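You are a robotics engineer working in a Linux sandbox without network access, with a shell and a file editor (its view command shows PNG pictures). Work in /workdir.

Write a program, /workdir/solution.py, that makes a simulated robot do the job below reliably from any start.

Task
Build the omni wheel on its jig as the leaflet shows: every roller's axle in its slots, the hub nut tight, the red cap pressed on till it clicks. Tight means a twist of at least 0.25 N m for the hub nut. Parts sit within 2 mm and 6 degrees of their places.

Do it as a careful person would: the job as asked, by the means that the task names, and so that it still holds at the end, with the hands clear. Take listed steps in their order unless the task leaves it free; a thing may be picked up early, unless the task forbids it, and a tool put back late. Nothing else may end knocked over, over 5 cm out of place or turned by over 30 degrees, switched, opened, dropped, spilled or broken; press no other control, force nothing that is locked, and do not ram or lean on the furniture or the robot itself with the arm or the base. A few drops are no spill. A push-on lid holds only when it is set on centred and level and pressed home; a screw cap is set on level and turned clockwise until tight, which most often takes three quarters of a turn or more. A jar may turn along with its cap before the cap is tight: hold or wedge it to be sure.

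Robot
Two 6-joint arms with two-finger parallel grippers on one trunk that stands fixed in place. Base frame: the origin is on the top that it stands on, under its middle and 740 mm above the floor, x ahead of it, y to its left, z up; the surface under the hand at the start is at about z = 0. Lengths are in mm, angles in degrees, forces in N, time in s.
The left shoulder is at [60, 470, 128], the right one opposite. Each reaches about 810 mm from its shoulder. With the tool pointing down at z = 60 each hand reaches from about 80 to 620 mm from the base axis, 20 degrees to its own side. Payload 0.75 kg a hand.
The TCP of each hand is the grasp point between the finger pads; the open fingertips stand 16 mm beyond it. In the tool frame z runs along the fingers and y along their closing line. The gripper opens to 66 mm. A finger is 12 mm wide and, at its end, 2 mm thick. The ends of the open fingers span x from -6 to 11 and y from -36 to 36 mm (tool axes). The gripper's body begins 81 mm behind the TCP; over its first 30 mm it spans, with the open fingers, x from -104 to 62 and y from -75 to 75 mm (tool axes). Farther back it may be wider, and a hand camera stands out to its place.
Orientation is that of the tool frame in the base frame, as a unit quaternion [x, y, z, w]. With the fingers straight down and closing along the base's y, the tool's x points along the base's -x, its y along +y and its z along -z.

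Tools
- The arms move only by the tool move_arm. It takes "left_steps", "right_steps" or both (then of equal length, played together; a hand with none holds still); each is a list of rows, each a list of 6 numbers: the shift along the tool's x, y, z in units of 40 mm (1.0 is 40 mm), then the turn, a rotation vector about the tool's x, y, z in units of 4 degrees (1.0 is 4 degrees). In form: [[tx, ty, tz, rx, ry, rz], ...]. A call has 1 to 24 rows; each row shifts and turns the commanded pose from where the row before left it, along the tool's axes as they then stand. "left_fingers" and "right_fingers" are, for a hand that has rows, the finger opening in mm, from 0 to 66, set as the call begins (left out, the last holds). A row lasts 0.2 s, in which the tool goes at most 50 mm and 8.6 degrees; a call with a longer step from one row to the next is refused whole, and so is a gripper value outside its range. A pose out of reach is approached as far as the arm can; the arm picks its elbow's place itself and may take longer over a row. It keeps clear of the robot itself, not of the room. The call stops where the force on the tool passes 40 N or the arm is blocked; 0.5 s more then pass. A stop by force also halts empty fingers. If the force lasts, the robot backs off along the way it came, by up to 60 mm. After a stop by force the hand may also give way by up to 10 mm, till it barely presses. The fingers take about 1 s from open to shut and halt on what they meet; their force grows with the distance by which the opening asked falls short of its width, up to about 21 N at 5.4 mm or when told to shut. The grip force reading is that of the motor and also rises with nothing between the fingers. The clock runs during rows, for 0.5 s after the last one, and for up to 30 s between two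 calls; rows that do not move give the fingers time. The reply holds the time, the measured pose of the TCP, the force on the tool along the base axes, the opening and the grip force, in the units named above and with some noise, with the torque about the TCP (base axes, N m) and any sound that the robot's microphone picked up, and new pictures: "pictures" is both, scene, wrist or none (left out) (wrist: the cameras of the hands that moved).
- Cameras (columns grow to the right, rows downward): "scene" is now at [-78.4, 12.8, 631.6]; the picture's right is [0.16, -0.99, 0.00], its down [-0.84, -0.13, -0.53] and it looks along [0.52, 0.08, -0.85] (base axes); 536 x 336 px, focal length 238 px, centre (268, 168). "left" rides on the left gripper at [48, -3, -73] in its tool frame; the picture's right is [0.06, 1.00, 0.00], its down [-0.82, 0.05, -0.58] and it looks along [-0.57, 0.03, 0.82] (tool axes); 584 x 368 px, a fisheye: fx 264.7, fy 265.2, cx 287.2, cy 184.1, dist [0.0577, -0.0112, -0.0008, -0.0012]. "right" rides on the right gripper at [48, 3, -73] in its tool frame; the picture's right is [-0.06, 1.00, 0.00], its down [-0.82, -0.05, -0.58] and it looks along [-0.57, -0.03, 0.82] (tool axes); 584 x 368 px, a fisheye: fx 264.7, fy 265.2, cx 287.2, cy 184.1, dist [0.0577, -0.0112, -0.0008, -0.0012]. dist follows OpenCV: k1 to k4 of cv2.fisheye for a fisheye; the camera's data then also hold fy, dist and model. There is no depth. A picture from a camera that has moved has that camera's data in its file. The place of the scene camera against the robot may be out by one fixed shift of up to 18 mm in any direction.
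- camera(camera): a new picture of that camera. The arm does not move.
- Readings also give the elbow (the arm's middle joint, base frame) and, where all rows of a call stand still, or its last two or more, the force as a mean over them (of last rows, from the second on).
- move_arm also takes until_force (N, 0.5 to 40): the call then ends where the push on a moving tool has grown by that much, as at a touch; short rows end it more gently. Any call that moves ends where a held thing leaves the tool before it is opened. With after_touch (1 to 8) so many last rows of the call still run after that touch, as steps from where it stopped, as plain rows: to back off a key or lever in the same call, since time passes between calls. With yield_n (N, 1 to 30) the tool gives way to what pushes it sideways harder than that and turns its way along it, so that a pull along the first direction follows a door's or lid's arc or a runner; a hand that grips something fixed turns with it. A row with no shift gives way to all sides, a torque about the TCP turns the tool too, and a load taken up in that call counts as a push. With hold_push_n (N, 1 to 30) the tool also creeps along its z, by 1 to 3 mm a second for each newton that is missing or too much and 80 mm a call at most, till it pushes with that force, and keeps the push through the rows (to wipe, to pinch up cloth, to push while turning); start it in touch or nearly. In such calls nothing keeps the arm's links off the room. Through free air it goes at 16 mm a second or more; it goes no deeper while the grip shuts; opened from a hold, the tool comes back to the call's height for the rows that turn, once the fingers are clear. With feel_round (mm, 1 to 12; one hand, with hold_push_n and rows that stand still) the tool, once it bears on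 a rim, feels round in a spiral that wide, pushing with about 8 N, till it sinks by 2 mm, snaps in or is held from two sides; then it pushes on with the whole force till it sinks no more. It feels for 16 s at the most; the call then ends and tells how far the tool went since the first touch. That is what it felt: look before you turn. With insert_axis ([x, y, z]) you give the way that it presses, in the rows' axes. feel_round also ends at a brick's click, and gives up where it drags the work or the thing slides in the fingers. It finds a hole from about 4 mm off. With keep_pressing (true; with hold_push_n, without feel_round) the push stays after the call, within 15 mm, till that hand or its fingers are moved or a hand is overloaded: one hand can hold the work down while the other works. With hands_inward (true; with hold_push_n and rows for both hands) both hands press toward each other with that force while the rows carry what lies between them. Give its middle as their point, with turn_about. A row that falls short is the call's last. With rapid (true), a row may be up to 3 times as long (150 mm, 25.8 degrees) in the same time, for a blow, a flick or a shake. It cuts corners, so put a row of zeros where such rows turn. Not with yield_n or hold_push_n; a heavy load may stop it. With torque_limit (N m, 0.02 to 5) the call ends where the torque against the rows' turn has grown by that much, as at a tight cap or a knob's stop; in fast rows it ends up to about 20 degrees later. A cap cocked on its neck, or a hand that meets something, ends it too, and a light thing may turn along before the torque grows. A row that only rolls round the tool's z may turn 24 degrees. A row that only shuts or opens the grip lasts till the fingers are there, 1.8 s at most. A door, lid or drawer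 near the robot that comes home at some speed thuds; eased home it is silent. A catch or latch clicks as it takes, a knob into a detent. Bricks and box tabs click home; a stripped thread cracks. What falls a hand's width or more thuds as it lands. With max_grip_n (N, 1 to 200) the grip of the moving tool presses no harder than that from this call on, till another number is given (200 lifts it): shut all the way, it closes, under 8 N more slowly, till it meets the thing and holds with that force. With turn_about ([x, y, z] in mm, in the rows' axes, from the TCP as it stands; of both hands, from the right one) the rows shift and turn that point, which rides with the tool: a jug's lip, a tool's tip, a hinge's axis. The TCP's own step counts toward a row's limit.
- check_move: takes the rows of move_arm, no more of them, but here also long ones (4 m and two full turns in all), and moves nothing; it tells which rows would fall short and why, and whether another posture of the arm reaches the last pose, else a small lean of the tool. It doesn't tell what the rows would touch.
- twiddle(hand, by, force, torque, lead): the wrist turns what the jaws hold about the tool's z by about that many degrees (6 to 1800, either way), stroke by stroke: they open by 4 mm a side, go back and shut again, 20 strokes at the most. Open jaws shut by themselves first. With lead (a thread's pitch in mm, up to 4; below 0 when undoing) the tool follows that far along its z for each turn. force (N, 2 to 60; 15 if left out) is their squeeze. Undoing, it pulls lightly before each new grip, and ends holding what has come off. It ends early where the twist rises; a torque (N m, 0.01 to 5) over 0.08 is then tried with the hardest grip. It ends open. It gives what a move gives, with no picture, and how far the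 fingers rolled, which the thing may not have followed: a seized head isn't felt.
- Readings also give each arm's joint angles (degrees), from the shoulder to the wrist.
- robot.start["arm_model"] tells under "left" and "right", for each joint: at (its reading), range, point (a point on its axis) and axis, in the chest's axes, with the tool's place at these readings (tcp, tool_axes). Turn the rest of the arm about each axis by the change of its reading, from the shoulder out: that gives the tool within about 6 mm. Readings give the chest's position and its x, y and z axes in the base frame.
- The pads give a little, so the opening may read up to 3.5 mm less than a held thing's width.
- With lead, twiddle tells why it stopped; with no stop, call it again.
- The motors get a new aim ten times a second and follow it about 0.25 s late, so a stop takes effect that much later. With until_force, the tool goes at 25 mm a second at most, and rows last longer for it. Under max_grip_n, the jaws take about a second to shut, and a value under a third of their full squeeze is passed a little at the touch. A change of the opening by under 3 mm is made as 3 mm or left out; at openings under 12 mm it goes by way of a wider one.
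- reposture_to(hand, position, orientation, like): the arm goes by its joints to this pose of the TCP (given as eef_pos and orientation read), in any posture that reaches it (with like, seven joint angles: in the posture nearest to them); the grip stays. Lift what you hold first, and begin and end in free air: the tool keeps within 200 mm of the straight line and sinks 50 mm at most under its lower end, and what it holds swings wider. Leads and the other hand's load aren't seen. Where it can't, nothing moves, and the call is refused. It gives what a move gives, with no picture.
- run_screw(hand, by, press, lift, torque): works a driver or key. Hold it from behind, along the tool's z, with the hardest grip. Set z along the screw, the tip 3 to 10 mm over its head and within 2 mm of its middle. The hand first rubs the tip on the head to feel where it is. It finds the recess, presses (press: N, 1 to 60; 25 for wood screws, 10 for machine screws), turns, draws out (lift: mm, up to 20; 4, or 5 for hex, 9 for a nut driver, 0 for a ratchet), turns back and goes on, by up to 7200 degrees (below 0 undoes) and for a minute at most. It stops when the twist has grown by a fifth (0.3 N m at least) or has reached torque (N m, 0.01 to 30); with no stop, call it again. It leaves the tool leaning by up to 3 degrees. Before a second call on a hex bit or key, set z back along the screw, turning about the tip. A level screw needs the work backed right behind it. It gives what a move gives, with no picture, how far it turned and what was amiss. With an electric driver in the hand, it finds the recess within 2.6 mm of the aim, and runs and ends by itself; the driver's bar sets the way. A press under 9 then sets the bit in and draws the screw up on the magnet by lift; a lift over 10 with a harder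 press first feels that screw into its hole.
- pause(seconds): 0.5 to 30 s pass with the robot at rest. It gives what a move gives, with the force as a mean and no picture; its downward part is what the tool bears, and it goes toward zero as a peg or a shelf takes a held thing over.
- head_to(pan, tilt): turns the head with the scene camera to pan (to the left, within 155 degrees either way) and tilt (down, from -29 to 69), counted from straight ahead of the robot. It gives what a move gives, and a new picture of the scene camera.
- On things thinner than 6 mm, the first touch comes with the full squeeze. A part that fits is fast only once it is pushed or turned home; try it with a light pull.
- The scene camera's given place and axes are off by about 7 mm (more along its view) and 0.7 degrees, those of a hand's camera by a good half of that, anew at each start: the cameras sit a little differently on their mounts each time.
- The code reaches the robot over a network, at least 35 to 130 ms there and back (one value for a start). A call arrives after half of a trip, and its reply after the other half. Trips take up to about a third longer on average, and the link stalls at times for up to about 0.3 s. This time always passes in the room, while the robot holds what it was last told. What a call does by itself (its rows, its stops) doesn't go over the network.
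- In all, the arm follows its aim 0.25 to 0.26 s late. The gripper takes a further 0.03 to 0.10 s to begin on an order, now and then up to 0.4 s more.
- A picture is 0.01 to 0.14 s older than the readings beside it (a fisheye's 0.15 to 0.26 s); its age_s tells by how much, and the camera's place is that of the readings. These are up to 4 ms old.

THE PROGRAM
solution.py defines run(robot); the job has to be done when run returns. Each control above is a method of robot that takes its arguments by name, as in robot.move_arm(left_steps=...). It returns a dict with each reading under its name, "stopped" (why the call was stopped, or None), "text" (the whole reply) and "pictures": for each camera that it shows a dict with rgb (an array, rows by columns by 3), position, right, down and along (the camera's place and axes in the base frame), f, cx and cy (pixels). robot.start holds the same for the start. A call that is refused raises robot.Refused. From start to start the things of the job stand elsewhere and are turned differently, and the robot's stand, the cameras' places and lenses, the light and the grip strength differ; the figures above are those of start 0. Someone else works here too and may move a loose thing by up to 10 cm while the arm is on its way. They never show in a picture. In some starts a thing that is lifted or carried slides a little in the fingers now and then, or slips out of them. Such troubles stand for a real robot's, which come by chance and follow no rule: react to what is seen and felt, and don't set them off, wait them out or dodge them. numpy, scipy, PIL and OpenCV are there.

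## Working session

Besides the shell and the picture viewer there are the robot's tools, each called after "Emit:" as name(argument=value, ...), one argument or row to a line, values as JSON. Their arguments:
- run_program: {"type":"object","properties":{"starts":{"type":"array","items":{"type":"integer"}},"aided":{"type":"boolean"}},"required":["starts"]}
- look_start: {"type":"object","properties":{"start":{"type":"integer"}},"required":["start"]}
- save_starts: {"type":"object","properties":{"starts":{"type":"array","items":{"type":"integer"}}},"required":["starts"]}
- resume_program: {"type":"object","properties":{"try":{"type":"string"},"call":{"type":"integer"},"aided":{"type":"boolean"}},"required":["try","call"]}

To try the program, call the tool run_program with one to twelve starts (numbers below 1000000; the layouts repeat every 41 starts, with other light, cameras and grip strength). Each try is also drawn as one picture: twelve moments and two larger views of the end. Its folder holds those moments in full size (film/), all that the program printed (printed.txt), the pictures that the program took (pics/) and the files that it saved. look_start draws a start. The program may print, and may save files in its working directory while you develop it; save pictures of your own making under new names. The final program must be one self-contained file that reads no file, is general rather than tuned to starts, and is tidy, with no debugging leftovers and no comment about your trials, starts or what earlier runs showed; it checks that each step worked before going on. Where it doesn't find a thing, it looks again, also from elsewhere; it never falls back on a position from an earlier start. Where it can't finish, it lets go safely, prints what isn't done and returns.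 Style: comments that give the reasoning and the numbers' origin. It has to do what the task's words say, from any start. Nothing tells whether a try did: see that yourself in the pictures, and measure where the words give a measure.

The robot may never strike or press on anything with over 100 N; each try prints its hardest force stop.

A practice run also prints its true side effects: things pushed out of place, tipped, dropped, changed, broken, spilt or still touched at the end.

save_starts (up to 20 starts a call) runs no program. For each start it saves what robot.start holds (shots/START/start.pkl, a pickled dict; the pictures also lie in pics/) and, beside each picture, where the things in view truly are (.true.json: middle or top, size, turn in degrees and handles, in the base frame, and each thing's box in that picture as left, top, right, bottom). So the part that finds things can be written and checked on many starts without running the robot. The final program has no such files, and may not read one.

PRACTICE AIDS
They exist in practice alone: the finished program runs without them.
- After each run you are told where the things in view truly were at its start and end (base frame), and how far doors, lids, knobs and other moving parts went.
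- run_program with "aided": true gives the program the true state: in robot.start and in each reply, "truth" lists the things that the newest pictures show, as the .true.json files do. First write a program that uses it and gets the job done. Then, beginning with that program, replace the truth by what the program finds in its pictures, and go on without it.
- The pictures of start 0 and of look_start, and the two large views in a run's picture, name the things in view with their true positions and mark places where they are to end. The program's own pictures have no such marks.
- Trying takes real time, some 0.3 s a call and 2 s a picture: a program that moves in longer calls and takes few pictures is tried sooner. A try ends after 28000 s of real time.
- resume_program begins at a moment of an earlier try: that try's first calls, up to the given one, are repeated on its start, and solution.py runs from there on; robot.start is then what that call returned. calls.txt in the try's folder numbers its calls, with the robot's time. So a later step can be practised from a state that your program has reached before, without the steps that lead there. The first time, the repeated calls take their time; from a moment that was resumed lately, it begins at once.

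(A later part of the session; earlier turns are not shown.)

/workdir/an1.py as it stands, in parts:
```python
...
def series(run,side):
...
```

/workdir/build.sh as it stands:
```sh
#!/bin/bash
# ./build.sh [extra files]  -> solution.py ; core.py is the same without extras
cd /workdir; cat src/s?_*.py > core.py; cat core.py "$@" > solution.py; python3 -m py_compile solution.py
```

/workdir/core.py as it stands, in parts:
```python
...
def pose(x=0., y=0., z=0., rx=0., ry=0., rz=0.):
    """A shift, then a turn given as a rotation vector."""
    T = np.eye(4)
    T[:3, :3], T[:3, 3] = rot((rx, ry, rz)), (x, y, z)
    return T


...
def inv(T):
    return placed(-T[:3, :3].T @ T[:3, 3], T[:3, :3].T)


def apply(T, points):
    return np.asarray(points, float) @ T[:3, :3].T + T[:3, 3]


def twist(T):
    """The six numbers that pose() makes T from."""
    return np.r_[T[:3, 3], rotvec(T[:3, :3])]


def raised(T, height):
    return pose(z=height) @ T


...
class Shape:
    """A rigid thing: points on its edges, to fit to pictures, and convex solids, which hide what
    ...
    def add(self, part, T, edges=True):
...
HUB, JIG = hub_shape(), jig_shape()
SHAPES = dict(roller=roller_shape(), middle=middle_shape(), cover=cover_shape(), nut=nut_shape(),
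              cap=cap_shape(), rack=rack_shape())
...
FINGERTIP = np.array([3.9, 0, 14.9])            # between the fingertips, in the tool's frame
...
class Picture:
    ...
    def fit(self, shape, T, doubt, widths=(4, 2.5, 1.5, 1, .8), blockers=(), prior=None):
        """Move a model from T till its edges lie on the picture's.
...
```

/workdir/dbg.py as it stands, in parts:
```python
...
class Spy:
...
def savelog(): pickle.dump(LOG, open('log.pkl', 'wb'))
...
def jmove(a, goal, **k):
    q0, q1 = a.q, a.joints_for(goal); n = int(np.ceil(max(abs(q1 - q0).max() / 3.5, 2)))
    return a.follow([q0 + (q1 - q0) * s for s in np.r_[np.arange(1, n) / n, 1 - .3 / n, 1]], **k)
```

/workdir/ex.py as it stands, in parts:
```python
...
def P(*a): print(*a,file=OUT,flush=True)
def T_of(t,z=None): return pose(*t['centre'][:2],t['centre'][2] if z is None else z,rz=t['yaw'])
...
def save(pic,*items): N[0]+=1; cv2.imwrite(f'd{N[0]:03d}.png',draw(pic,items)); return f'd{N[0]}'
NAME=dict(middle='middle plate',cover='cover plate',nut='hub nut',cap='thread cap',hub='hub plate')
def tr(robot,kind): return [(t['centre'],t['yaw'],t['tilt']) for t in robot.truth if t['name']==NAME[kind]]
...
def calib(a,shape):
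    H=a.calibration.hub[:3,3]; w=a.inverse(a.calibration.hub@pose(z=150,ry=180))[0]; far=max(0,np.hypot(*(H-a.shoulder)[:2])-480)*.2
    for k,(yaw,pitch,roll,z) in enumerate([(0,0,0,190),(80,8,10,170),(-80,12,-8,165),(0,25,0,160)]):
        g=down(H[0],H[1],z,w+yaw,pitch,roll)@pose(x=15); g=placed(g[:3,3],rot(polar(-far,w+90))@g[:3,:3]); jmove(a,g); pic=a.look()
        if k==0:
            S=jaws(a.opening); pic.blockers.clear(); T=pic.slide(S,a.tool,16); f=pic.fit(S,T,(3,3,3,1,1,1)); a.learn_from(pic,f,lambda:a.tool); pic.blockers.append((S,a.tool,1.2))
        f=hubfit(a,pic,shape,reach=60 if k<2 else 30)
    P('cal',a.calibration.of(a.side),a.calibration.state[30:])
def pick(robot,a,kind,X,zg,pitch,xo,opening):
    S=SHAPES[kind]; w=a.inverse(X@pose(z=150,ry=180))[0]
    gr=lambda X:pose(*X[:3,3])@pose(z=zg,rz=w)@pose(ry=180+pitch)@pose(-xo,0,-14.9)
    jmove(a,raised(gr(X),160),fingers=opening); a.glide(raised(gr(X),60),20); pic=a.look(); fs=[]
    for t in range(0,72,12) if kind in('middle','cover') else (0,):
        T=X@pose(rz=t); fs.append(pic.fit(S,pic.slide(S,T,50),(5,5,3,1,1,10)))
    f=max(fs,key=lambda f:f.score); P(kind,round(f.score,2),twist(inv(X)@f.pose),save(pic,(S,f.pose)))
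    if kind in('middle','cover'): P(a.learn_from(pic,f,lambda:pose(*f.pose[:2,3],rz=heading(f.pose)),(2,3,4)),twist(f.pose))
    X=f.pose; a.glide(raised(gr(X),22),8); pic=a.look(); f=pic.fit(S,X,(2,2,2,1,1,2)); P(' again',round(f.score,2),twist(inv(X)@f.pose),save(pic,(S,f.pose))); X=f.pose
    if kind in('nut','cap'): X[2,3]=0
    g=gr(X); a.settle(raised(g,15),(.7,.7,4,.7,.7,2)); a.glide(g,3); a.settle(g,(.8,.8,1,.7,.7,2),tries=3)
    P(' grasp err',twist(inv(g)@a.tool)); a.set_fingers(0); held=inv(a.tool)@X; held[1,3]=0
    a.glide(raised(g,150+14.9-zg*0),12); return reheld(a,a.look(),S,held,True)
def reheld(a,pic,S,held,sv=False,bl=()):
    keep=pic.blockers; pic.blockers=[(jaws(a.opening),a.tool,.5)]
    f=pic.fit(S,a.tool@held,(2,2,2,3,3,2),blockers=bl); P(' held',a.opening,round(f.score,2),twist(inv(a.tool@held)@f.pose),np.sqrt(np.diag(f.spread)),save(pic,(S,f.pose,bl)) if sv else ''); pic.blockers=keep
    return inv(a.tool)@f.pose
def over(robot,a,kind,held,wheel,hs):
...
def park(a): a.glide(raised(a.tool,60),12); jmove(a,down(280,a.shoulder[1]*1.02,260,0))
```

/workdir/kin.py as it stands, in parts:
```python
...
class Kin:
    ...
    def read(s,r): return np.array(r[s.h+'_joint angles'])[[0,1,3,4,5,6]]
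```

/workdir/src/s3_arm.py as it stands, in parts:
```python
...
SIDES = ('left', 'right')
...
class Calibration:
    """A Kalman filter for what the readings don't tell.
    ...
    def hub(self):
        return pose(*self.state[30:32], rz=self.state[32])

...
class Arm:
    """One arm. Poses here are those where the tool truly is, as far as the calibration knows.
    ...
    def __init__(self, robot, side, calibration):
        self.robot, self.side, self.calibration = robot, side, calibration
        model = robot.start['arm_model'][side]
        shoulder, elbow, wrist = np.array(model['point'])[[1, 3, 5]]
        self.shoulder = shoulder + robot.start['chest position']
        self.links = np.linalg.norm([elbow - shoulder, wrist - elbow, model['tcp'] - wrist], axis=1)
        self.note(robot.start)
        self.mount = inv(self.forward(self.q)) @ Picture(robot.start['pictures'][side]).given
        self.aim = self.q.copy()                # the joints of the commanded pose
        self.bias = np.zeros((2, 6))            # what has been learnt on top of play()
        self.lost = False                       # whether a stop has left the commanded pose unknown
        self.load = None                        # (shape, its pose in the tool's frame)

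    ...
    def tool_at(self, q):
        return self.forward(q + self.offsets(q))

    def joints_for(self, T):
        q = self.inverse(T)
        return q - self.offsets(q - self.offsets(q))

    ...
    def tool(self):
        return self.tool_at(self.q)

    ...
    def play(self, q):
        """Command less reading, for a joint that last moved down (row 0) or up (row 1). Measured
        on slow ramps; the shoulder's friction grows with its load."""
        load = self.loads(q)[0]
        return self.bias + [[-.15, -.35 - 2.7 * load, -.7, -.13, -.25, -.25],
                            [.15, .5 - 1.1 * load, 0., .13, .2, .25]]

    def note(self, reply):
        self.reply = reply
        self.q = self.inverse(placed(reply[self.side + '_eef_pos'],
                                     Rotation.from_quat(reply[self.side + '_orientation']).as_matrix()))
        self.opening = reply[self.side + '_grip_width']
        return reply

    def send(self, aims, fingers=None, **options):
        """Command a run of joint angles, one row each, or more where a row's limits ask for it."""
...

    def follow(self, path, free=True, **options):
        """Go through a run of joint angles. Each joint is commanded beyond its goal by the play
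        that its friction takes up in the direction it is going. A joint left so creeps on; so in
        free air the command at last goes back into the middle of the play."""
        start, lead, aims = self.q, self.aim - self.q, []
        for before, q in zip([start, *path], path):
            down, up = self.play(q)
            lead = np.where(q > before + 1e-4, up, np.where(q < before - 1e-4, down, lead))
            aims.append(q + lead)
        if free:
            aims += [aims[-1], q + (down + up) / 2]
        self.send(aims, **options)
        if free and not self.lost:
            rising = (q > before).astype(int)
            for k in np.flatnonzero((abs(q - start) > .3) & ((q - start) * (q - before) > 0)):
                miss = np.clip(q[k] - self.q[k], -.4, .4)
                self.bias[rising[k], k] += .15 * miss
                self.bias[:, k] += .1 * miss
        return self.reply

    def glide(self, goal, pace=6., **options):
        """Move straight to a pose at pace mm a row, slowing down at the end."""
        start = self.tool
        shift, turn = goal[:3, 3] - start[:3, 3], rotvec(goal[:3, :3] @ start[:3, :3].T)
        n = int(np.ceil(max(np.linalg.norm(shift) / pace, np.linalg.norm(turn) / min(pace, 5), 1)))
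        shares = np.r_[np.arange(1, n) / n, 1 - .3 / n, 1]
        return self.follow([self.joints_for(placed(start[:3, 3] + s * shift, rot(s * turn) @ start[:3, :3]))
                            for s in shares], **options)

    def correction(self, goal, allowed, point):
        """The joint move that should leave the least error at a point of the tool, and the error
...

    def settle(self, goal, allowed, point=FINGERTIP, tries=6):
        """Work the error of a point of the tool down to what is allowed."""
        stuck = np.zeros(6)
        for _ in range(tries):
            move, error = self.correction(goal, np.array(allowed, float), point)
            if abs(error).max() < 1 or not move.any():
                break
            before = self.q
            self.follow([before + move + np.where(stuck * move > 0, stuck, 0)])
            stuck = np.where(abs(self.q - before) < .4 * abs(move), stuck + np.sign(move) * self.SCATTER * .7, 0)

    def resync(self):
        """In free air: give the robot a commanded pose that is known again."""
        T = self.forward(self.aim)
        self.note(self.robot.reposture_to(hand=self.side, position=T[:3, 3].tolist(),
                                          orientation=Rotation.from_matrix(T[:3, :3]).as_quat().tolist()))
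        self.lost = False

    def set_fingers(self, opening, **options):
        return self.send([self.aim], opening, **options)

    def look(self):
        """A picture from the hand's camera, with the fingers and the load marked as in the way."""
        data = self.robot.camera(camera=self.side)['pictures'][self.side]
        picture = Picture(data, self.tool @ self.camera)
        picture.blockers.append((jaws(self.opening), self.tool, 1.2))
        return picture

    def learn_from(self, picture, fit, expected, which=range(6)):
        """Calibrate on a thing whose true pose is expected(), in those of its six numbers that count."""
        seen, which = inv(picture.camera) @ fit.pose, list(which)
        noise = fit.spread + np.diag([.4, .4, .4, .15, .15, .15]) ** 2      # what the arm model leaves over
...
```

```bash
cd /workdir; tail -n +11 runs/012_start1/out.txt
```

```text
middle 0.35 [-2.02  1.52  0.62  1.74  0.04 51.36] d1
True [328.6  411.64   0.21   1.5   -0.24  29.51]
 again 0.89 [ 0.72 -2.95  0.75 -1.54  0.8   2.34] d2
 grasp err [-1.49 -0.07 -2.54 -0.14 -0.12 -0.02]
 held 38.0 0.86 [ 2.75 -1.92  0.04 -0.12 -0.1   2.24] [0.08 0.07 0.14 0.16 0.16 0.07] d3
 slack 37.6470640652373 [-63.78  23.18  72.26   1.57  84.35  20.51]
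 held 38.0 0.85 [-0.25  0.4  -4.47 -0.28 -0.43 -0.37] [0.08 0.07 0.15 0.17 0.17 0.07] 
 hub 0.95 28 [ 0.01  2.67  1.13  2.92  0.01 -0.67] False
d4
 held 38.0 0.85 [ 0.02 -0.02 -0.05 -0.03 -0.01 -0.  ] [0.08 0.07 0.15 0.17 0.17 0.07] 
 hub 0.86 28 [-0.52  3.04  1.5   3.29  0.74 -0.59] False
d5
 hover [ 0.12  0.48 98.75  0.09 -0.06  0.05] [-0.3, 0.3, -2.7] [-0.01, 0.03, 0.0] 52
 down 92 [ 0.94 -0.55 90.27 -0.01  0.06 -0.17] [0.4, -2.5, 2.2] [0.12, 0.05, -0.02] 53
 down 85 [ 0.96 -0.45 85.23 -0.04 -0.28 -0.15] [4.2, -8.4, 0.4] [0.11, 0.1, 0.03] 54
 down 78 [ 0.42 -0.38 76.25  0.12  0.04  0.12] [1.2, -2.7, 2.3] [0.05, 0.06, 0.03] 55
 held 38.0 0.86 [-0.16  0.19 -0.    0.32  0.27 -0.  ] [0.08 0.07 0.14 0.17 0.17 0.07] d6
[([249.0, 100.0, 92.0], -90.0, 1)]
 placed 0.8539999127388 [ 0.31  0.28 47.87  0.21 -0.35 -0.09] [([250.0, 100.0, 65.0], -90.0, 0)] d7
cover 0.93 [ 0.81 -0.55  4.02 -0.24 -0.09 54.13] d8
True [ 209.23 -320.15    0.34    0.08   -0.03  154.14]
 again 0.9 [-0.03  0.64  0.05  0.33 -0.16 -0.1 ] d9
 grasp err [ 0.11 -0.61  0.45  0.07  0.14  0.11]
 held 51.3 0.85 [ 0.13 -0.12  0.02 -0.35  0.11  0.27] [0.08 0.1  0.11 0.15 0.2  0.13] d10
 slack 31.286911983697742 [71.36 44.37 45.29  1.26 64.89  5.28]
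 held 51.3 0.83 [ 0.02  0.11  0.05  0.1  -0.02 -0.01] [0.08 0.1  0.11 0.16 0.2  0.13] 
 hub 0.74 273 [-0.1  -1.71  0.89 -0.62  0.07  0.07] True
d11
 held 51.3 0.87 [ 0.01  0.22  0.11  0.02  0.02 -0.01] [0.08 0.1  0.11 0.16 0.2  0.13] 
 hub 0.82 238 [ 0.7   0.46  0.51 -0.05 -0.08  0.  ] True
d12
 hover [-0.39  0.11 99.97 -0.23  0.13 -0.13] [-2.5, -6.3, -2.8] [0.18, -0.01, 0.02] 92
 down 92 [ 1.75 -0.73 89.73 -0.09 -0.05  0.03] [0.4, 1.8, 2.1] [-0.19, 0.02, 0.0] 93
 down 85 [-0.47 -0.34 84.43 -0.05  0.1   0.02] [0.1, 1.2, 4.5] [-0.21, 0.1, -0.04] 94
 down 78 [-1.53 -3.27 83.71 -1.02  0.11 -0.45] [3.6, 3.7, 13.1] [-0.28, 0.21, 0.04] 95
 held 51.3 0.84 [ 0.22  0.76  0.03  3.87 -1.48 -0.02] [0.08 0.1  0.1  0.15 0.18 0.13] d13
[([250.0, 102.0, 92.0], 126.0, 3)]
 placed 0.36184218525886536 [-1.47 -0.71 70.63  0.01  0.59 -0.  ] [([250.0, 103.0, 91.0], 126.0, 8)] d14
nut 0.78 [-1.96  1.1   0.93  0.42  1.01 -0.24] d15
 again 0.82 [ 0.09 -0.09  0.77  0.08  0.19 -0.  ] d16
 grasp err [-2.46 -0.08 -4.34  0.02 -0.61 -0.01]
 held 36.5 0.73 [-0.3  -0.76  2.37 -0.49  0.64 -0.  ] [0.21 0.2  0.39 0.88 0.89 2.  ] d17
 slack 41.37477031569826 [-64.05  24.64  75.37   2.27  80.63   3.8 ]
 held 36.5 0.83 [ 0.19  0.01 -0.04  0.   -0.74 -0.  ] [0.19 0.18 0.37 0.83 0.82 2.  ] 
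 hub 0.55 714 [ 1.54  3.4   3.7   4.58 -2.84 -0.91] False
d18
 held 36.5 0.81 [-0.02 -0.15 -0.11 -0.43 -0.04 -0.  ] [0.19 0.18 0.37 0.84 0.82 2.  ] 
 hub 0.59 671 [-0.59  0.98  1.02  0.56  0.08  0.02] True
d19
 hover [  0.15  -0.09 118.91   0.29  -0.18  -0.3 ] [1.5, -2.2, 0.9] [-0.1, -0.02, 0.03] 135
 down 113 [ -0.39   0.11 109.99   0.25  -0.3    0.05] [2.1, -2.4, 2.2] [0.15, 0.02, 0.01] 136
 down 109 [ -0.94  -0.86 109.15  -0.04  -0.09  -0.01] [3.4, -8.1, 0.7] [0.13, 0.06, 0.05] 137
 down 105 [ -0.11  -0.68 104.73  -0.11   0.05   0.  ] [4.2, -8.3, 0.8] [0.12, 0.09, 0.01] 138
 held 36.5 0.81 [-0.09  0.04 -0.3  -0.08  0.37 -0.  ] [0.19 0.19 0.37 0.86 0.83 2.  ] d20
[([250.0, 101.0, 111.0], 75.0, 0)]
```

```bash
cd /workdir; python3 - <<'E'
s=open('src/s3_arm.py').read()
a=s.index("    def follow(self"); b=s.index("    def glide(self")
s=s[:a]+'''    def follow(self, path, free=True, **options):
        """Go through a run of joint angles. Each joint is commanded beyond its goal by the play
        that its friction takes up in the direction it is going. A joint left so creeps on; so in
        free air the command at last goes back into the middle of the play."""
        start, lead, aims = self.q, self.aim - self.q, []
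        if abs(path[-1] - start).max() > 3:
            self.lately *= 0
        for before, q in zip([start, *path], path):
            down, up = self.play(q) + self.lately
            lead = np.where(q > before + 1e-4, up, np.where(q < before - 1e-4, down, lead))
            aims.append(q + lead)
        if free:
            aims += [aims[-1], q + self.play(q).mean(0)]
        self.send(aims, **options)
        if free and not self.lost:
            for k in np.flatnonzero((q - start) * (q - before) > 1e-8):
                rising, miss = int(q[k] > before[k]), np.clip(q[k] - self.q[k], -.5, .5)
                self.lately[rising, k] += .6 * miss
                if abs(q[k] - start[k]) > .3:
                    self.bias[rising, k] += .1 * miss
                    self.bias[:, k] += .07 * miss
        return self.reply

'''+s[b:]
a=s.index("    def settle(self"); b=s.index("    def resync(self")
s=s[:a]+'''    def settle(self, goal, allowed, point=FINGERTIP, tries=6):
        """Work the error of a point of the tool down to what is allowed."""
        for _ in range(tries):
            move, error = self.correction(goal, np.array(allowed, float), point)
            if abs(error).max() < 1 or not move.any():
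                break
            self.follow([self.q + move])

    def lever(self, point):
        """How far a point of the tool sinks for a degree of the shoulder."""
        return np.radians(np.hypot(*(apply(self.tool, point) - self.shoulder)[:2]))

    def swung(self, T, height, point=FINGERTIP):
        """A pose as it is when the shoulder alone has raised a point of it by height."""
        q = self.joints_for(T)
        q[1] -= height / np.radians(np.hypot(*(apply(T, point) - self.shoulder)[:2]))
        return self.tool_at(q)

    def sink(self, z, point=FINGERTIP, tries=4, within=.8):
        """Lower a point of the tool to a height by the shoulder alone. The other joints stay
        stuck in their friction meanwhile, so it does not wander sideways."""
        for n in range(tries):
            way = (apply(self.tool, point)[2] - z)
            if way < within:
                break
            way = max(way - 1.5, way / 2) if n == 0 else way    # the first move may overshoot
            shares = np.linspace(0, 1, int(way / 2) + 2)[1:]
            self.follow([self.q + (0, s * way / self.lever(point), 0, 0, 0, 0) for s in shares])
        return apply(self.tool, point)[2] - z

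'''+s[b:]
s=s.replace('''        self.lost = False                       # whether''','''        self.lately = np.zeros((2, 6))          # and on top of that, from the last moves at this spot
        self.lost = False                       # whether''')
open('src/s3_arm.py','w').write(s)
s=open('ex.py').read()
s=s.replace("g=gr(X); a.settle(raised(g,15),(.7,.7,4,.7,.7,2)); a.glide(g,3); a.settle(g,(.8,.8,1,.7,.7,2),tries=3)","g=gr(X); a.glide(a.swung(g,10),4); a.settle(a.swung(g,apply(a.tool,FINGERTIP)[2]-apply(g,FINGERTIP)[2]),(.7,.7,3,.7,.7,2)); n=robot.n; a.sink(apply(g,FINGERTIP)[2]); P(' sink calls',robot.n-n)")
open('ex.py','w').write(s)
E
cat >> dbg.py <<'E'
import sys, types
def _mod():
    m = types.ModuleType(__name__); m.__dict__.update(globals()); sys.modules[__name__] = m
def dump(obj, name): _mod(); pickle.dump(obj, open(name, 'wb'))
def load(name): _mod(); return pickle.load(open(name, 'rb'))
Spy.__reduce__ = lambda s: (int, ())
E
cat > e6.py <<'E'
def run(robot):
  try:
    robot=Spy(robot); cal=Calibration(); A={s:Arm(robot,s,cal) for s in SIDES}
    truth={t['name']:t for t in robot.truth}; hub=truth['hub plate']; cal.state[30:]=hub['centre'][0]+2,hub['centre'][1],180
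    for s,m in(('left',1),('right',-1)): jmove(A[s],down(280,m*480,260,0)); A[s].resync()
    wheel=Shape().add(HUB,pose()).add(JIG,pose(),False)
    for s in SIDES[::-1]: calib(A[s],wheel); park(A[s])
    for side,kind,zg,pitch,seat,crit,zs in(('left','middle',29,0,47,93,(88,80)),('right','cover',11.5,-24,74.3,83.3,(80,74))):
        a=A[side]; held=pick(robot,a,kind,T_of(truth[NAME[kind]],0),zg,pitch,3,66 if kind=='cover' else 58)
        goal,st,held=over(robot,a,kind,held,wheel,(122,99)); p=held[:3,3]; z0=apply(goal(0),p)[2]
        a.glide(a.swung(goal(crit-2),5,p),3); a.settle(a.swung(goal(crit-2),apply(a.tool,p)[2]-z0-crit+2,p),(.4,.4,2,.5,.5,1),p); P(' hover2',*st())
        for z in zs: a.sink(z+z0,p,tries=2); P(' down',z,*st())
        pic=a.look(); reheld(a,pic,SHAPES[kind],held,True); P(tr(robot,kind))
        a.set_fingers(66); a.glide(raised(a.tool,60),6); pic=a.look(); S=SHAPES[kind]
        f=pic.fit(S,cal.hub@pose(z=seat),(2,2,3,1,1,2),blockers=[(wheel,cal.hub,.3)]); P(' placed',f.score,twist(inv(cal.hub)@f.pose),tr(robot,kind),save(pic,(S,f.pose),(wheel,cal.hub,[(S,f.pose,.3)]))); wheel.add(S,pose(z=seat)); park(a)
    a=A['left']; held=pick(robot,a,'nut',T_of(truth['hub nut'],0),3,0,1,56)
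    goal,st,held=over(robot,a,'nut',held,wheel,(135,119)); p=held[:3,3]; z0=apply(goal(0),p)[2]
    a.sink(110+z0,p); P(' down',*st())
    for z in (105,100,96,92): a.glide(goal(z),1.5,free=False); P(' down',z,*st())
    pic=a.look(); reheld(a,pic,SHAPES['nut'],held,True); P(tr(robot,'nut'))
    dump((A,wheel,held,truth),'state.pkl'); P('calls',robot.n)
  finally: savelog()
E
./build.sh dbg.py ex.py e6.py
```

```text
(no output)
```

Emit:
run_program(
  starts=[1],
  aided=true,
)

```text
start 1: the program ran to its end; ended at 251 s after 136 calls; force stops 0; side effects: ow nut is still touched; picture: runs/013_start1/film.png
truly, at the start (base frame, mm): rubber roller middle [134.0, 135.0, 12.0], turned -8.0 degrees; rubber roller middle [353.0, 98.0, 12.0], turned -161.0 degrees; rubber roller middle [22.0, 279.0, 12.0], turned 9.0 degrees; rubber roller middle [363.0, 184.0, 12.0], turned -171.0 degrees; rubber roller middle [476.0, 435.0, 12.0], turned 104.0 degrees; rubber roller middle [227.0, -8.0, 12.0], turned 171.0 degrees; rubber roller middle [101.0, 51.0, 12.0], turned 52.0 degrees; rubber roller middle [93.0, -128.0, 12.0], turned -44.0 degrees; rubber roller middle [407.0, -222.0, 12.0], turned -178.0 degrees; rubber roller middle [334.0, -179.0, 12.0], turned 86.0 degrees; middle plate middle [331.0, 410.0, 18.0], turned -22.0 degrees; cover plate middle [211.0, -319.0, 9.0], turned 100.0 degrees; hub nut middle [379.0, 36.0, 6.0], turned 88.0 degrees; thread cap middle [236.0, 192.0, 7.0], turned 26.0 degrees; roller rack middle [290.0, -70.0, 10.0], turned -90.0 degrees; hub plate middle [248.0, 100.0, 66.0], turned -90.0 degrees
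truly, at the end (base frame, mm): rubber roller middle [134.0, 135.0, 12.0], turned -8.0 degrees; rubber roller middle [353.0, 98.0, 12.0], turned -161.0 degrees; rubber roller middle [22.0, 279.0, 12.0], turned 9.0 degrees; rubber roller middle [363.0, 184.0, 12.0], turned -171.0 degrees; rubber roller middle [476.0, 435.0, 12.0], turned 104.0 degrees; rubber roller middle [227.0, -8.0, 12.0], turned 171.0 degrees; rubber roller middle [101.0, 51.0, 12.0], turned 52.0 degrees; rubber roller middle [93.0, -128.0, 12.0], turned -44.0 degrees; rubber roller middle [407.0, -222.0, 12.0], turned -178.0 degrees; rubber roller middle [334.0, -179.0, 12.0], turned 86.0 degrees; middle plate middle [250.0, 100.0, 65.0], turned -90.0 degrees; cover plate middle [248.0, 99.0, 83.0], turned 126.0 degrees; hub nut middle [250.0, 100.0, 107.0], turned 72.0 degrees; thread cap middle [236.0, 192.0, 7.0], turned 26.0 degrees; hub plate middle [248.0, 100.0, 66.0], turned -90.0 degrees; roller rack middle [290.0, -70.0, 10.0], turned -90.0 degrees
```

```bash
cd /workdir; tail -n +11 runs/013_start1/out.txt | grep -v '^d[0-9]' | sed 's/\[0\.[0-9]* *0\.[0-9]* *0\.[0-9]* *0\.[0-9]* *0\.[0-9]* *[02]\.[0-9]* *\] d\?[0-9]*$//'
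```

```text
middle 0.39 [-1.73  0.49 -1.15  2.04 -0.8  51.61] d1
True [329.57 410.39  -0.73   1.62  -1.03  29.78]
 again 0.89 [ 0.97 -2.61  2.19 -1.36  1.5   1.99] d2
 sink calls 4
 grasp err [-2.39 -0.11 -2.53 -0.1  -0.46  0.37]
 held 38.0 0.87 [ 0.4   0.3   0.05 -0.17 -0.13  0.73] 
 slack 37.948615020167566 [-63.91  23.52  71.78   1.51  84.05  18.99]
 held 38.0 0.85 [-0.01  0.02  0.08 -0.   -0.05  0.  ] 
 hub 0.86 23 [-0.09  1.78  0.73  2.03  0.16 -0.27] False
 held 38.0 0.85 [ 0.01 -0.01 -0.03 -0.01  0.02  0.  ] 
 hub 0.98 31 [-0.8   3.04  1.77  3.37  0.82 -0.51] False
 hover [-0.06 -0.03 97.74  0.15  0.32  0.01] [-0.8, 1.1, -2.7] [-0.11, -0.03, -0.01] 52
 hover2 [ 0.42  0.26 94.57  0.22 -0.27 -0.05] [-0.1, 0.4, -1.8] [0.03, -0.05, 0.02] 57
 down 88 [ 0.26  0.45 89.34  0.62  0.27 -0.12] [-0.2, 3.0, -1.7] [-0.19, -0.07, 0.0] 59
 down 80 [-0.24  0.48 78.2   1.07  1.49 -0.18] [-1.0, 2.1, -4.4] [-0.17, -0.09, -0.01] 61
 held 38.0 0.85 [ 0.05 -0.05 -0.01 -0.1  -0.12 -0.  ] 
[([249.0, 101.0, 94.0], -90.0, 2)]
 placed 0.8691387176513672 [-0.5   0.5  47.81  0.21 -0.26 -0.46] [([250.0, 100.0, 65.0], -90.0, 0)] d7
cover 0.92 [ 0.    1.03  3.21  0.04  0.05 54.03] d8
True [ 208.28 -320.76    0.35    0.09    0.19  154.04]
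 again 0.9 [-0.07  0.24  0.36  0.06 -0.11 -0.04] d9
 sink calls 2
 grasp err [ 0.79 -0.75 -0.13 -0.23  0.63 -0.37]
 held 51.0 0.86 [ 0.35 -0.24  0.05 -0.25 -0.04  0.29] 
 slack 31.08547940324503 [71.39 44.46 45.09  1.22 65.48  5.15]
 held 51.0 0.85 [-0.02  0.09  0.01  0.11  0.01 -0.05] 
 hub 0.72 285 [-0.03 -0.62  0.92 -0.49 -0.04 -0.16] True
 held 51.0 0.87 [0.03 0.12 0.11 0.01 0.04 0.01] 
 hub 0.82 242 [ 0.37  0.84  0.69  0.08 -0.23 -0.26] True
 hover [ 0.08  0.31 97.47 -0.28  0.06 -0.16] [-1.5, -2.9, -1.8] [0.19, -0.05, 0.0] 92
 hover2 [ 0.15 -0.63 85.74 -0.73  0.18  0.18] [0.8, 1.2, -1.8] [0.15, -0.06, 0.0] 94
 down 80 [ 0.18  1.3  80.63  0.09  0.02  0.19] [-1.7, -3.7, -1.8] [0.22, 0.02, 0.02] 96
 down 74 [ 0.54  1.4  77.81  0.79 -0.36  0.24] [-1.1, -3.8, -1.6] [-0.03, 0.08, -0.02] 98
 held 51.0 0.83 [-0.03 -0.14 -0.04 -0.38  0.09  0.03] 
[([248.0, 98.0, 85.0], 126.0, 1)]
 placed 0.918194055557251 [ 0.29  1.13 76.37 -0.04  0.04  0.29] [([248.0, 98.0, 83.0], 126.0, 0)] d14
nut 0.75 [-3.1   2.57  0.09  0.68  1.11 -0.35] d15
 again 0.76 [-0.82 -1.25  0.56 -0.02 -0.05  0.  ] d16
 sink calls 4
 grasp err [-1.64  0.07 -4.26 -0.13 -0.21 -0.25]
 held 36.5 0.75 [ 0.44 -0.42  1.38 -1.09  0.32  0.  ] 
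 slack 41.16742271058554 [-63.78  24.81  74.85   1.68  80.83   3.8 ]
 held 36.5 0.82 [ 0.23  0.07  0.89 -0.33 -0.39 -0.  ] 
 hub 0.86 684 [-0.55  0.6   1.52 -0.11 -0.21  0.05] True
 held 36.5 0.83 [ 0.21  0.12  0.02 -0.25 -0.46 -0.  ] 
 hub 0.85 688 [-0.53  0.88  1.18  0.07 -0.11  0.12] True
 hover [  0.     0.48 118.7   -0.16   0.13  -0.07] [-0.5, 1.5, -1.0] [-0.05, 0.02, 0.0] 130
 down [  0.2    0.02 110.39   0.52  -0.71  -0.06] [-1.7, 2.6, -1.8] [-0.08, -0.03, -0.02] 131
 down 105 [ -0.53  -0.16 105.6   -0.02  -0.17  -0.04] [4.6, -7.3, 0.2] [0.11, 0.13, 0.0] 132
 down 100 [  0.15  -0.31 100.99   0.01  -0.06  -0.02] [0.2, -3.2, 12.4] [0.27, -0.1, 0.03] 133
 down 96 [ -0.21  -0.34 100.32  -0.45   0.33  -0.01] [2.8, -2.5, 16.0] [0.31, 0.07, 0.03] 134
 down 92 [-0.43 -0.51 99.89 -0.56  0.73  0.09] [-1.4, 0.0, 14.7] [0.15, -0.09, 0.04] 135
 held 36.0 0.86 [ 0.44  0.64  0.71  0.24  0.6  -0.  ] 
[([250.0, 100.0, 107.0], 72.0, 0)]
calls 136
```

```bash
cd /workdir; cat > an3.py <<'E'
from an1 import *
S=series(sys.argv[1],sys.argv[2]); h=sys.argv[2]; f=lambda v:' '.join(f'{x:5.2f}' for x in v)
for p,s in zip(S[:-1],S[1:]):
    if int(sys.argv[3])<=s[0]<int(sys.argv[4]): print(s[0],s[3],'dq',f(s[2]-p[2]),'| e',f(s[1]-s[2]),'|',s[4][h+'_eef_pos'],s[4][h+'_force'],s[4][h+'_grip_width'])
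E
python3 an3.py runs/013_start1 left 28 44; python3 an3.py runs/013_start1 left 106 121; python3 an3.py runs/013_start1 right 92 99
```

```text
29 8 dq  0.00  0.32 -12.12 -0.22 11.68 -0.30 | e -0.05 -1.24 -0.51  0.24  0.07  0.25 | [244.4, 108.2, 220.5] [-2.5, 5.2, -3.1] 66.1
30 22 dq 65.68 -52.89 53.51  0.39 -25.49  3.98 | e -0.23 -0.52 -0.25 -0.09  0.02 -0.53 | [284.0, 483.3, 257.1] [2.0, 0.9, 0.8] 66.1
31 8 dq -15.24 11.47  1.14 -0.18 -12.56 -2.95 | e  0.04 -0.84 -0.15  0.10  0.03 -0.08 | [338.1, 409.9, 200.2] [2.2, -0.8, 1.6] 58.0
32 9 dq  0.24  5.17 14.94  0.11 -20.11  0.11 | e -0.19 -0.75 -0.34 -0.01  0.14 -0.19 | [336.3, 411.5, 99.8] [3.1, 0.0, 2.3] 58.0
34 8 dq -0.25  3.73  4.53  0.10 -8.26  0.02 | e  0.09 -0.74 -0.28  0.01  0.08 -0.02 | [333.9, 410.8, 61.1] [0.1, 0.2, -0.4] 58.0
36 6 dq -0.13  1.11  1.18 -0.16 -4.04 -0.08 | e -0.06 -0.98 -0.15  0.17 -0.11 -0.21 | [338.4, 408.5, 50.8] [1.5, -0.4, -0.6] 58.0
37 7 dq  0.00  1.38  0.05  0.15 -0.26  0.14 | e -0.06 -0.47 -0.39 -0.13  0.27 -0.23 | [337.2, 409.2, 43.8] [-2.2, 0.1, -0.6] 58.0
38 4 dq -0.09  0.09 -0.08  0.13  0.12 -0.06 | e  0.04 -0.26 -0.26 -0.11 -0.11 -0.03 | [337.2, 409.1, 43.7] [-2.3, 1.6, 2.2] 58.0
39 4 dq -0.10  0.04 -0.02  0.15 -0.00 -0.19 | e  0.04 -0.18 -0.32 -0.12  0.02  0.10 | [337.3, 409.0, 43.6] [-1.5, 0.2, 5.6] 58.0
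40 4 dq  0.09  0.08 -0.09 -0.17  0.12  0.20 | e -0.15 -0.17 -0.25  0.19 -0.10 -0.29 | [337.4, 409.0, 43.6] [-2.4, -0.3, 9.5] 58.0
41 1 dq -0.13 -0.07  0.04  0.31 -0.06 -0.32 | e -0.02 -0.11 -0.29 -0.12 -0.05  0.03 | [337.5, 409.2, 43.8] [-2.1, 0.7, 5.8] 38.0
42 17 dq  0.26 -11.78 -20.92 -0.54 33.48  0.11 | e -0.10 -0.39 -0.91  0.13  0.17 -0.08 | [335.9, 410.2, 203.4] [-2.2, 0.6, -3.9] 38.0
106 24 dq -55.97 68.53 -74.64  0.14  6.29 -2.42 | e -0.51  0.05 -1.84  0.17  0.90 -0.42 | [385.7, 36.7, 170.2] [-8.6, 12.3, -5.4] 56.0
107 1 dq -0.02  0.24 -1.15  0.06  0.81  0.00 | e -0.37 -1.39 -0.22 -0.00 -0.10 -0.23 | [385.7, 36.6, 173.8] [-8.0, 9.9, -5.4] 56.0
108 9 dq -0.27 -1.36 22.49 -0.17 -20.82 -0.33 | e -0.13 -1.93  0.04  0.17 -0.11  0.09 | [382.8, 35.3, 69.7] [6.1, -8.8, 1.6] 56.0
110 8 dq -0.51  1.46  4.59  0.13 -6.24 -0.14 | e -0.04 -1.47 -0.65  0.04  0.35 -0.19 | [378.7, 33.3, 32.4] [3.9, -5.9, 0.4] 56.0
112 6 dq  0.17  0.72  1.13 -0.04 -2.52 -0.22 | e -0.14 -1.56 -0.62  0.08  0.02  0.09 | [381.0, 32.5, 19.9] [-4.6, 6.0, -1.4] 56.0
113 3 dq -0.04  0.01 -0.23  0.05 -0.14  0.05 | e -0.08 -1.50 -0.14  0.01 -0.15 -0.03 | [381.8, 31.1, 21.0] [2.5, -2.9, 0.2] 56.0
114 6 dq -0.02  0.54 -0.32  0.05  0.45 -0.14 | e -0.10 -1.25 -0.05  0.01 -0.44  0.00 | [381.2, 31.9, 17.5] [-3.9, 5.3, -0.5] 56.0
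115 5 dq -0.01  0.17 -0.03  0.00 -0.14 -0.17 | e -0.11 -1.07 -0.34  0.06  0.16  0.03 | [381.3, 31.6, 16.0] [-1.5, 0.9, 0.5] 56.0
116 4 dq  0.00  0.04 -0.05 -0.00  0.01  0.00 | e -0.12 -1.04 -0.32  0.06 -0.00 -0.14 | [381.4, 31.5, 15.9] [-0.2, 2.2, 2.4] 56.0
117 4 dq  0.00  0.16 -0.38  0.05  0.37  0.15 | e -0.12 -1.13  0.00  0.01 -0.36 -0.28 | [381.7, 31.4, 16.3] [-7.0, 9.2, 0.3] 56.0
118 1 dq  0.04 -0.05  0.01 -0.16 -0.43  0.08 | e -0.16 -1.08 -0.00  0.17  0.07 -0.37 | [382.5, 30.1, 16.7] [-3.1, 2.7, 1.9] 36.5
119 17 dq  0.00  0.35 -31.41  0.10 32.13  0.48 | e -0.12 -1.38 -0.55 -0.02 -0.18 -0.38 | [381.8, 31.7, 175.8] [-5.9, 7.7, -5.6] 36.5
92 3 dq  0.02  0.01  0.05 -0.06  0.18  0.47 | e -0.09 -1.43 -0.37  0.06 -0.12 -0.27 | [247.7, 97.3, 125.9] [-1.5, -2.9, -1.8] 51.0
93 7 dq  0.00  0.15  2.19  0.04 -2.48 -0.01 | e -0.08 -1.20 -0.95 -0.00  0.22 -0.24 | [247.4, 96.5, 113.4] [-1.0, -4.6, -2.2] 51.0
94 3 dq -0.02  0.08 -0.19  0.14 -0.21 -0.41 | e -0.05 -1.47 -0.19 -0.15 -0.21  0.12 | [247.7, 97.9, 114.2] [0.8, 1.2, -1.8] 51.0
95 5 dq -0.08  0.35  0.05  0.09  0.18 -0.22 | e  0.01 -1.34 -0.43 -0.09 -0.28  0.15 | [248.0, 96.9, 110.0] [-1.1, -5.4, -3.1] 51.0
96 3 dq  0.06  0.07 -0.02 -0.18  0.19  0.20 | e -0.13 -1.31 -0.37  0.18 -0.29 -0.27 | [247.7, 96.4, 109.1] [-1.7, -3.7, -1.8] 51.0
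97 5 dq  0.04  0.49 -0.32 -0.07  0.32 -0.03 | e -0.11 -1.38 -0.06  0.06 -0.42 -0.04 | [247.5, 96.6, 105.7] [-2.0, -4.0, -2.4] 51.0
98 4 dq -0.07  0.19 -0.52  0.26  0.62 -0.10 | e  0.00 -1.27  0.13 -0.26 -0.71  0.03 | [247.5, 96.7, 106.3] [-1.1, -3.8, -1.6] 51.0
```

```bash
cd /workdir; cat > e7.py <<'E'
def run(robot):
  try:
    P(robot.start.keys())
    robot=Spy(robot); A,wheel,held,truth=load('/workdir/runs/013_start1/state.pkl'); cal=A['left'].calibration
    for x in A.values(): x.robot=robot
    a=A['left']
    def st(tag,pic=False):
        r=a.note(robot.pause(seconds=.5)) if 0 else a.reply
        if pic: a.look()
        P(tag,twist(inv(cal.hub)@a.tool@held)[:5],a.q[5].round(1),r['left_force'],r['left_wrist_torque'],a.opening,tr(robot,'nut') if pic else '',tr(robot,'hub') if pic else '',[l for l in r['text'].split('\n') if not l.startswith(('left_','right','t:','chest','head','left joints'))])
    a.aim=a.q+a.play(a.q)[1]+(0,.2,0,0,0,0); a.send([a.aim]); st('eased')
    for k in range(3):
        a.send([a.aim+(0,0,0,0,0,7.5*i) for i in range(1,8)],torque_limit=.3); st('turn',True)
    for k in range(5):
        a.note(robot.twiddle(hand='left',by=720,force=20,torque=.35,lead=1.5)); st('twiddle',True)
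        if 'rose' in a.reply['text'] or a.reply['stopped']: break
    dump((A,wheel,held,truth),'state.pkl'); P('calls',robot.n)
  finally: savelog()
E
./build.sh dbg.py ex.py e7.py; tail -3 runs/013_start1/calls.txt | cut -c1-300
```

```text
134 249.1 s move_arm
135 251.1 s move_arm
136 251.1 s camera
```

Emit:
resume_program(
  try="013_start1",
  call=136,
  aided=true,
)

```text
start 1: the program ran to its end; ended at 425 s after 13 calls; force stops 0; side effects: ow nut is still touched; picture: runs/014_start1/film.png
truly, at the start (base frame, mm): rubber roller middle [134.0, 135.0, 12.0], turned -8.0 degrees; rubber roller middle [353.0, 98.0, 12.0], turned -161.0 degrees; rubber roller middle [22.0, 279.0, 12.0], turned 9.0 degrees; rubber roller middle [363.0, 184.0, 12.0], turned -171.0 degrees; rubber roller middle [476.0, 435.0, 12.0], turned 104.0 degrees; rubber roller middle [227.0, -8.0, 12.0], turned 171.0 degrees; rubber roller middle [101.0, 51.0, 12.0], turned 52.0 degrees; rubber roller middle [93.0, -128.0, 12.0], turned -44.0 degrees; rubber roller middle [407.0, -222.0, 12.0], turned -178.0 degrees; rubber roller middle [334.0, -179.0, 12.0], turned 86.0 degrees; middle plate middle [331.0, 410.0, 18.0], turned -22.0 degrees; cover plate middle [211.0, -319.0, 9.0], turned 100.0 degrees; hub nut middle [379.0, 36.0, 6.0], turned 88.0 degrees; thread cap middle [236.0, 192.0, 7.0], turned 26.0 degrees; roller rack middle [290.0, -70.0, 10.0], turned -90.0 degrees; hub plate middle [248.0, 100.0, 66.0], turned -90.0 degrees
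truly, at the end (base frame, mm): rubber roller middle [134.0, 135.0, 12.0], turned -8.0 degrees; rubber roller middle [353.0, 98.0, 12.0], turned -161.0 degrees; rubber roller middle [22.0, 279.0, 12.0], turned 9.0 degrees; rubber roller middle [363.0, 184.0, 12.0], turned -171.0 degrees; rubber roller middle [476.0, 435.0, 12.0], turned 104.0 degrees; rubber roller middle [227.0, -8.0, 12.0], turned 171.0 degrees; rubber roller middle [101.0, 51.0, 12.0], turned 52.0 degrees; rubber roller middle [93.0, -128.0, 12.0], turned -44.0 degrees; rubber roller middle [407.0, -222.0, 12.0], turned -178.0 degrees; rubber roller middle [334.0, -179.0, 12.0], turned 86.0 degrees; middle plate middle [250.0, 100.0, 65.0], turned -91.0 degrees; cover plate middle [249.0, 99.0, 83.0], turned 125.0 degrees; hub nut middle [250.0, 100.0, 104.0], turned -80.0 degrees; thread cap middle [236.0, 192.0, 7.0], turned 26.0 degrees; hub plate middle [248.0, 100.0, 66.0], turned -91.0 degrees; roller rack middle [290.0, -70.0, 10.0], turned -90.0 degrees
  [12] STOP the grip shut on nothing
```

```bash
cd /workdir; cat runs/014*/out.txt
```

```text
dict_keys(['stopped', 'text', 't', 'left_eef_pos', 'left_orientation', 'left_force', 'left_wrist_torque', 'left_grip_width', 'left_grasp_force', 'left_joint angles', 'left_elbow', 'right_eef_pos', 'right_orientation', 'right_force', 'right_wrist_torque', 'right_grip_width', 'right_grasp_force', 'right_joint angles', 'right_elbow', 'chest position', 'chest axes', 'head pan, tilt', 'taken', 'truth', 'pictures', 'arm_model'])
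eased [ -0.97   1.23 100.36   0.51   1.09] 4.5 [-0.1, 0.3, 16.9] [0.2, -0.01, 0.02] 36.0   []
turn [ -0.48   3.13 100.45   1.34   1.71] 56.1 [-4.4, 2.5, 18.0] [0.11, 0.05, 0.15] 35.7 [([251.0, 99.0, 107.0], 19.0, 1)] [([248.0, 99.0, 66.0], -91.0, 1)] []
turn [-1.36  5.73 99.86 -1.53 -1.63] 108.7 [-6.5, 6.7, 17.4] [0.35, 0.11, 0.11] 36.0 [([253.0, 95.0, 108.0], -34.0, 4)] [([249.0, 98.0, 68.0], -90.0, 4)] []
turn [-1.95  7.48 98.49 -1.13 -1.29] 161.4 [-3.1, 3.7, 18.1] [0.28, 0.01, 0.06] 36.0 [([253.0, 93.0, 109.0], -88.0, 5)] [([249.0, 96.0, 68.0], -90.0, 5)] []
twiddle [-2.69  5.4  97.74 -1.47 -0.67] 144.2 [1.7, -2.7, 2.1] [0.14, 0.09, -0.01] 66.1 [([250.0, 100.0, 105.0], -72.0, 0)] [([248.0, 100.0, 66.0], -92.0, 0)] ['fingers rolled: 351.0', 'strokes: 4']
twiddle [-5.23  6.67 89.84 -2.23  0.09] 166.8 [-0.3, 2.5, 0.1] [-0.11, -0.15, -0.01] 66.1 [([250.0, 100.0, 104.0], -80.0, 0)] [([248.0, 100.0, 66.0], -91.0, 0)] ['fingers rolled: 371.0', 'strokes: 4']
twiddle [-2.2   0.95 93.74 -0.6  -1.1 ] -12.7 [1.6, -2.7, 3.4] [0.18, 0.04, 0.01] 37.1 [([250.0, 100.0, 104.0], -80.0, 0)] [([248.0, 100.0, 66.0], -91.0, 0)] ['fingers rolled: 0.0', 'strokes: 0', 'stopped: the grip shut on nothing']
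calls 13
```

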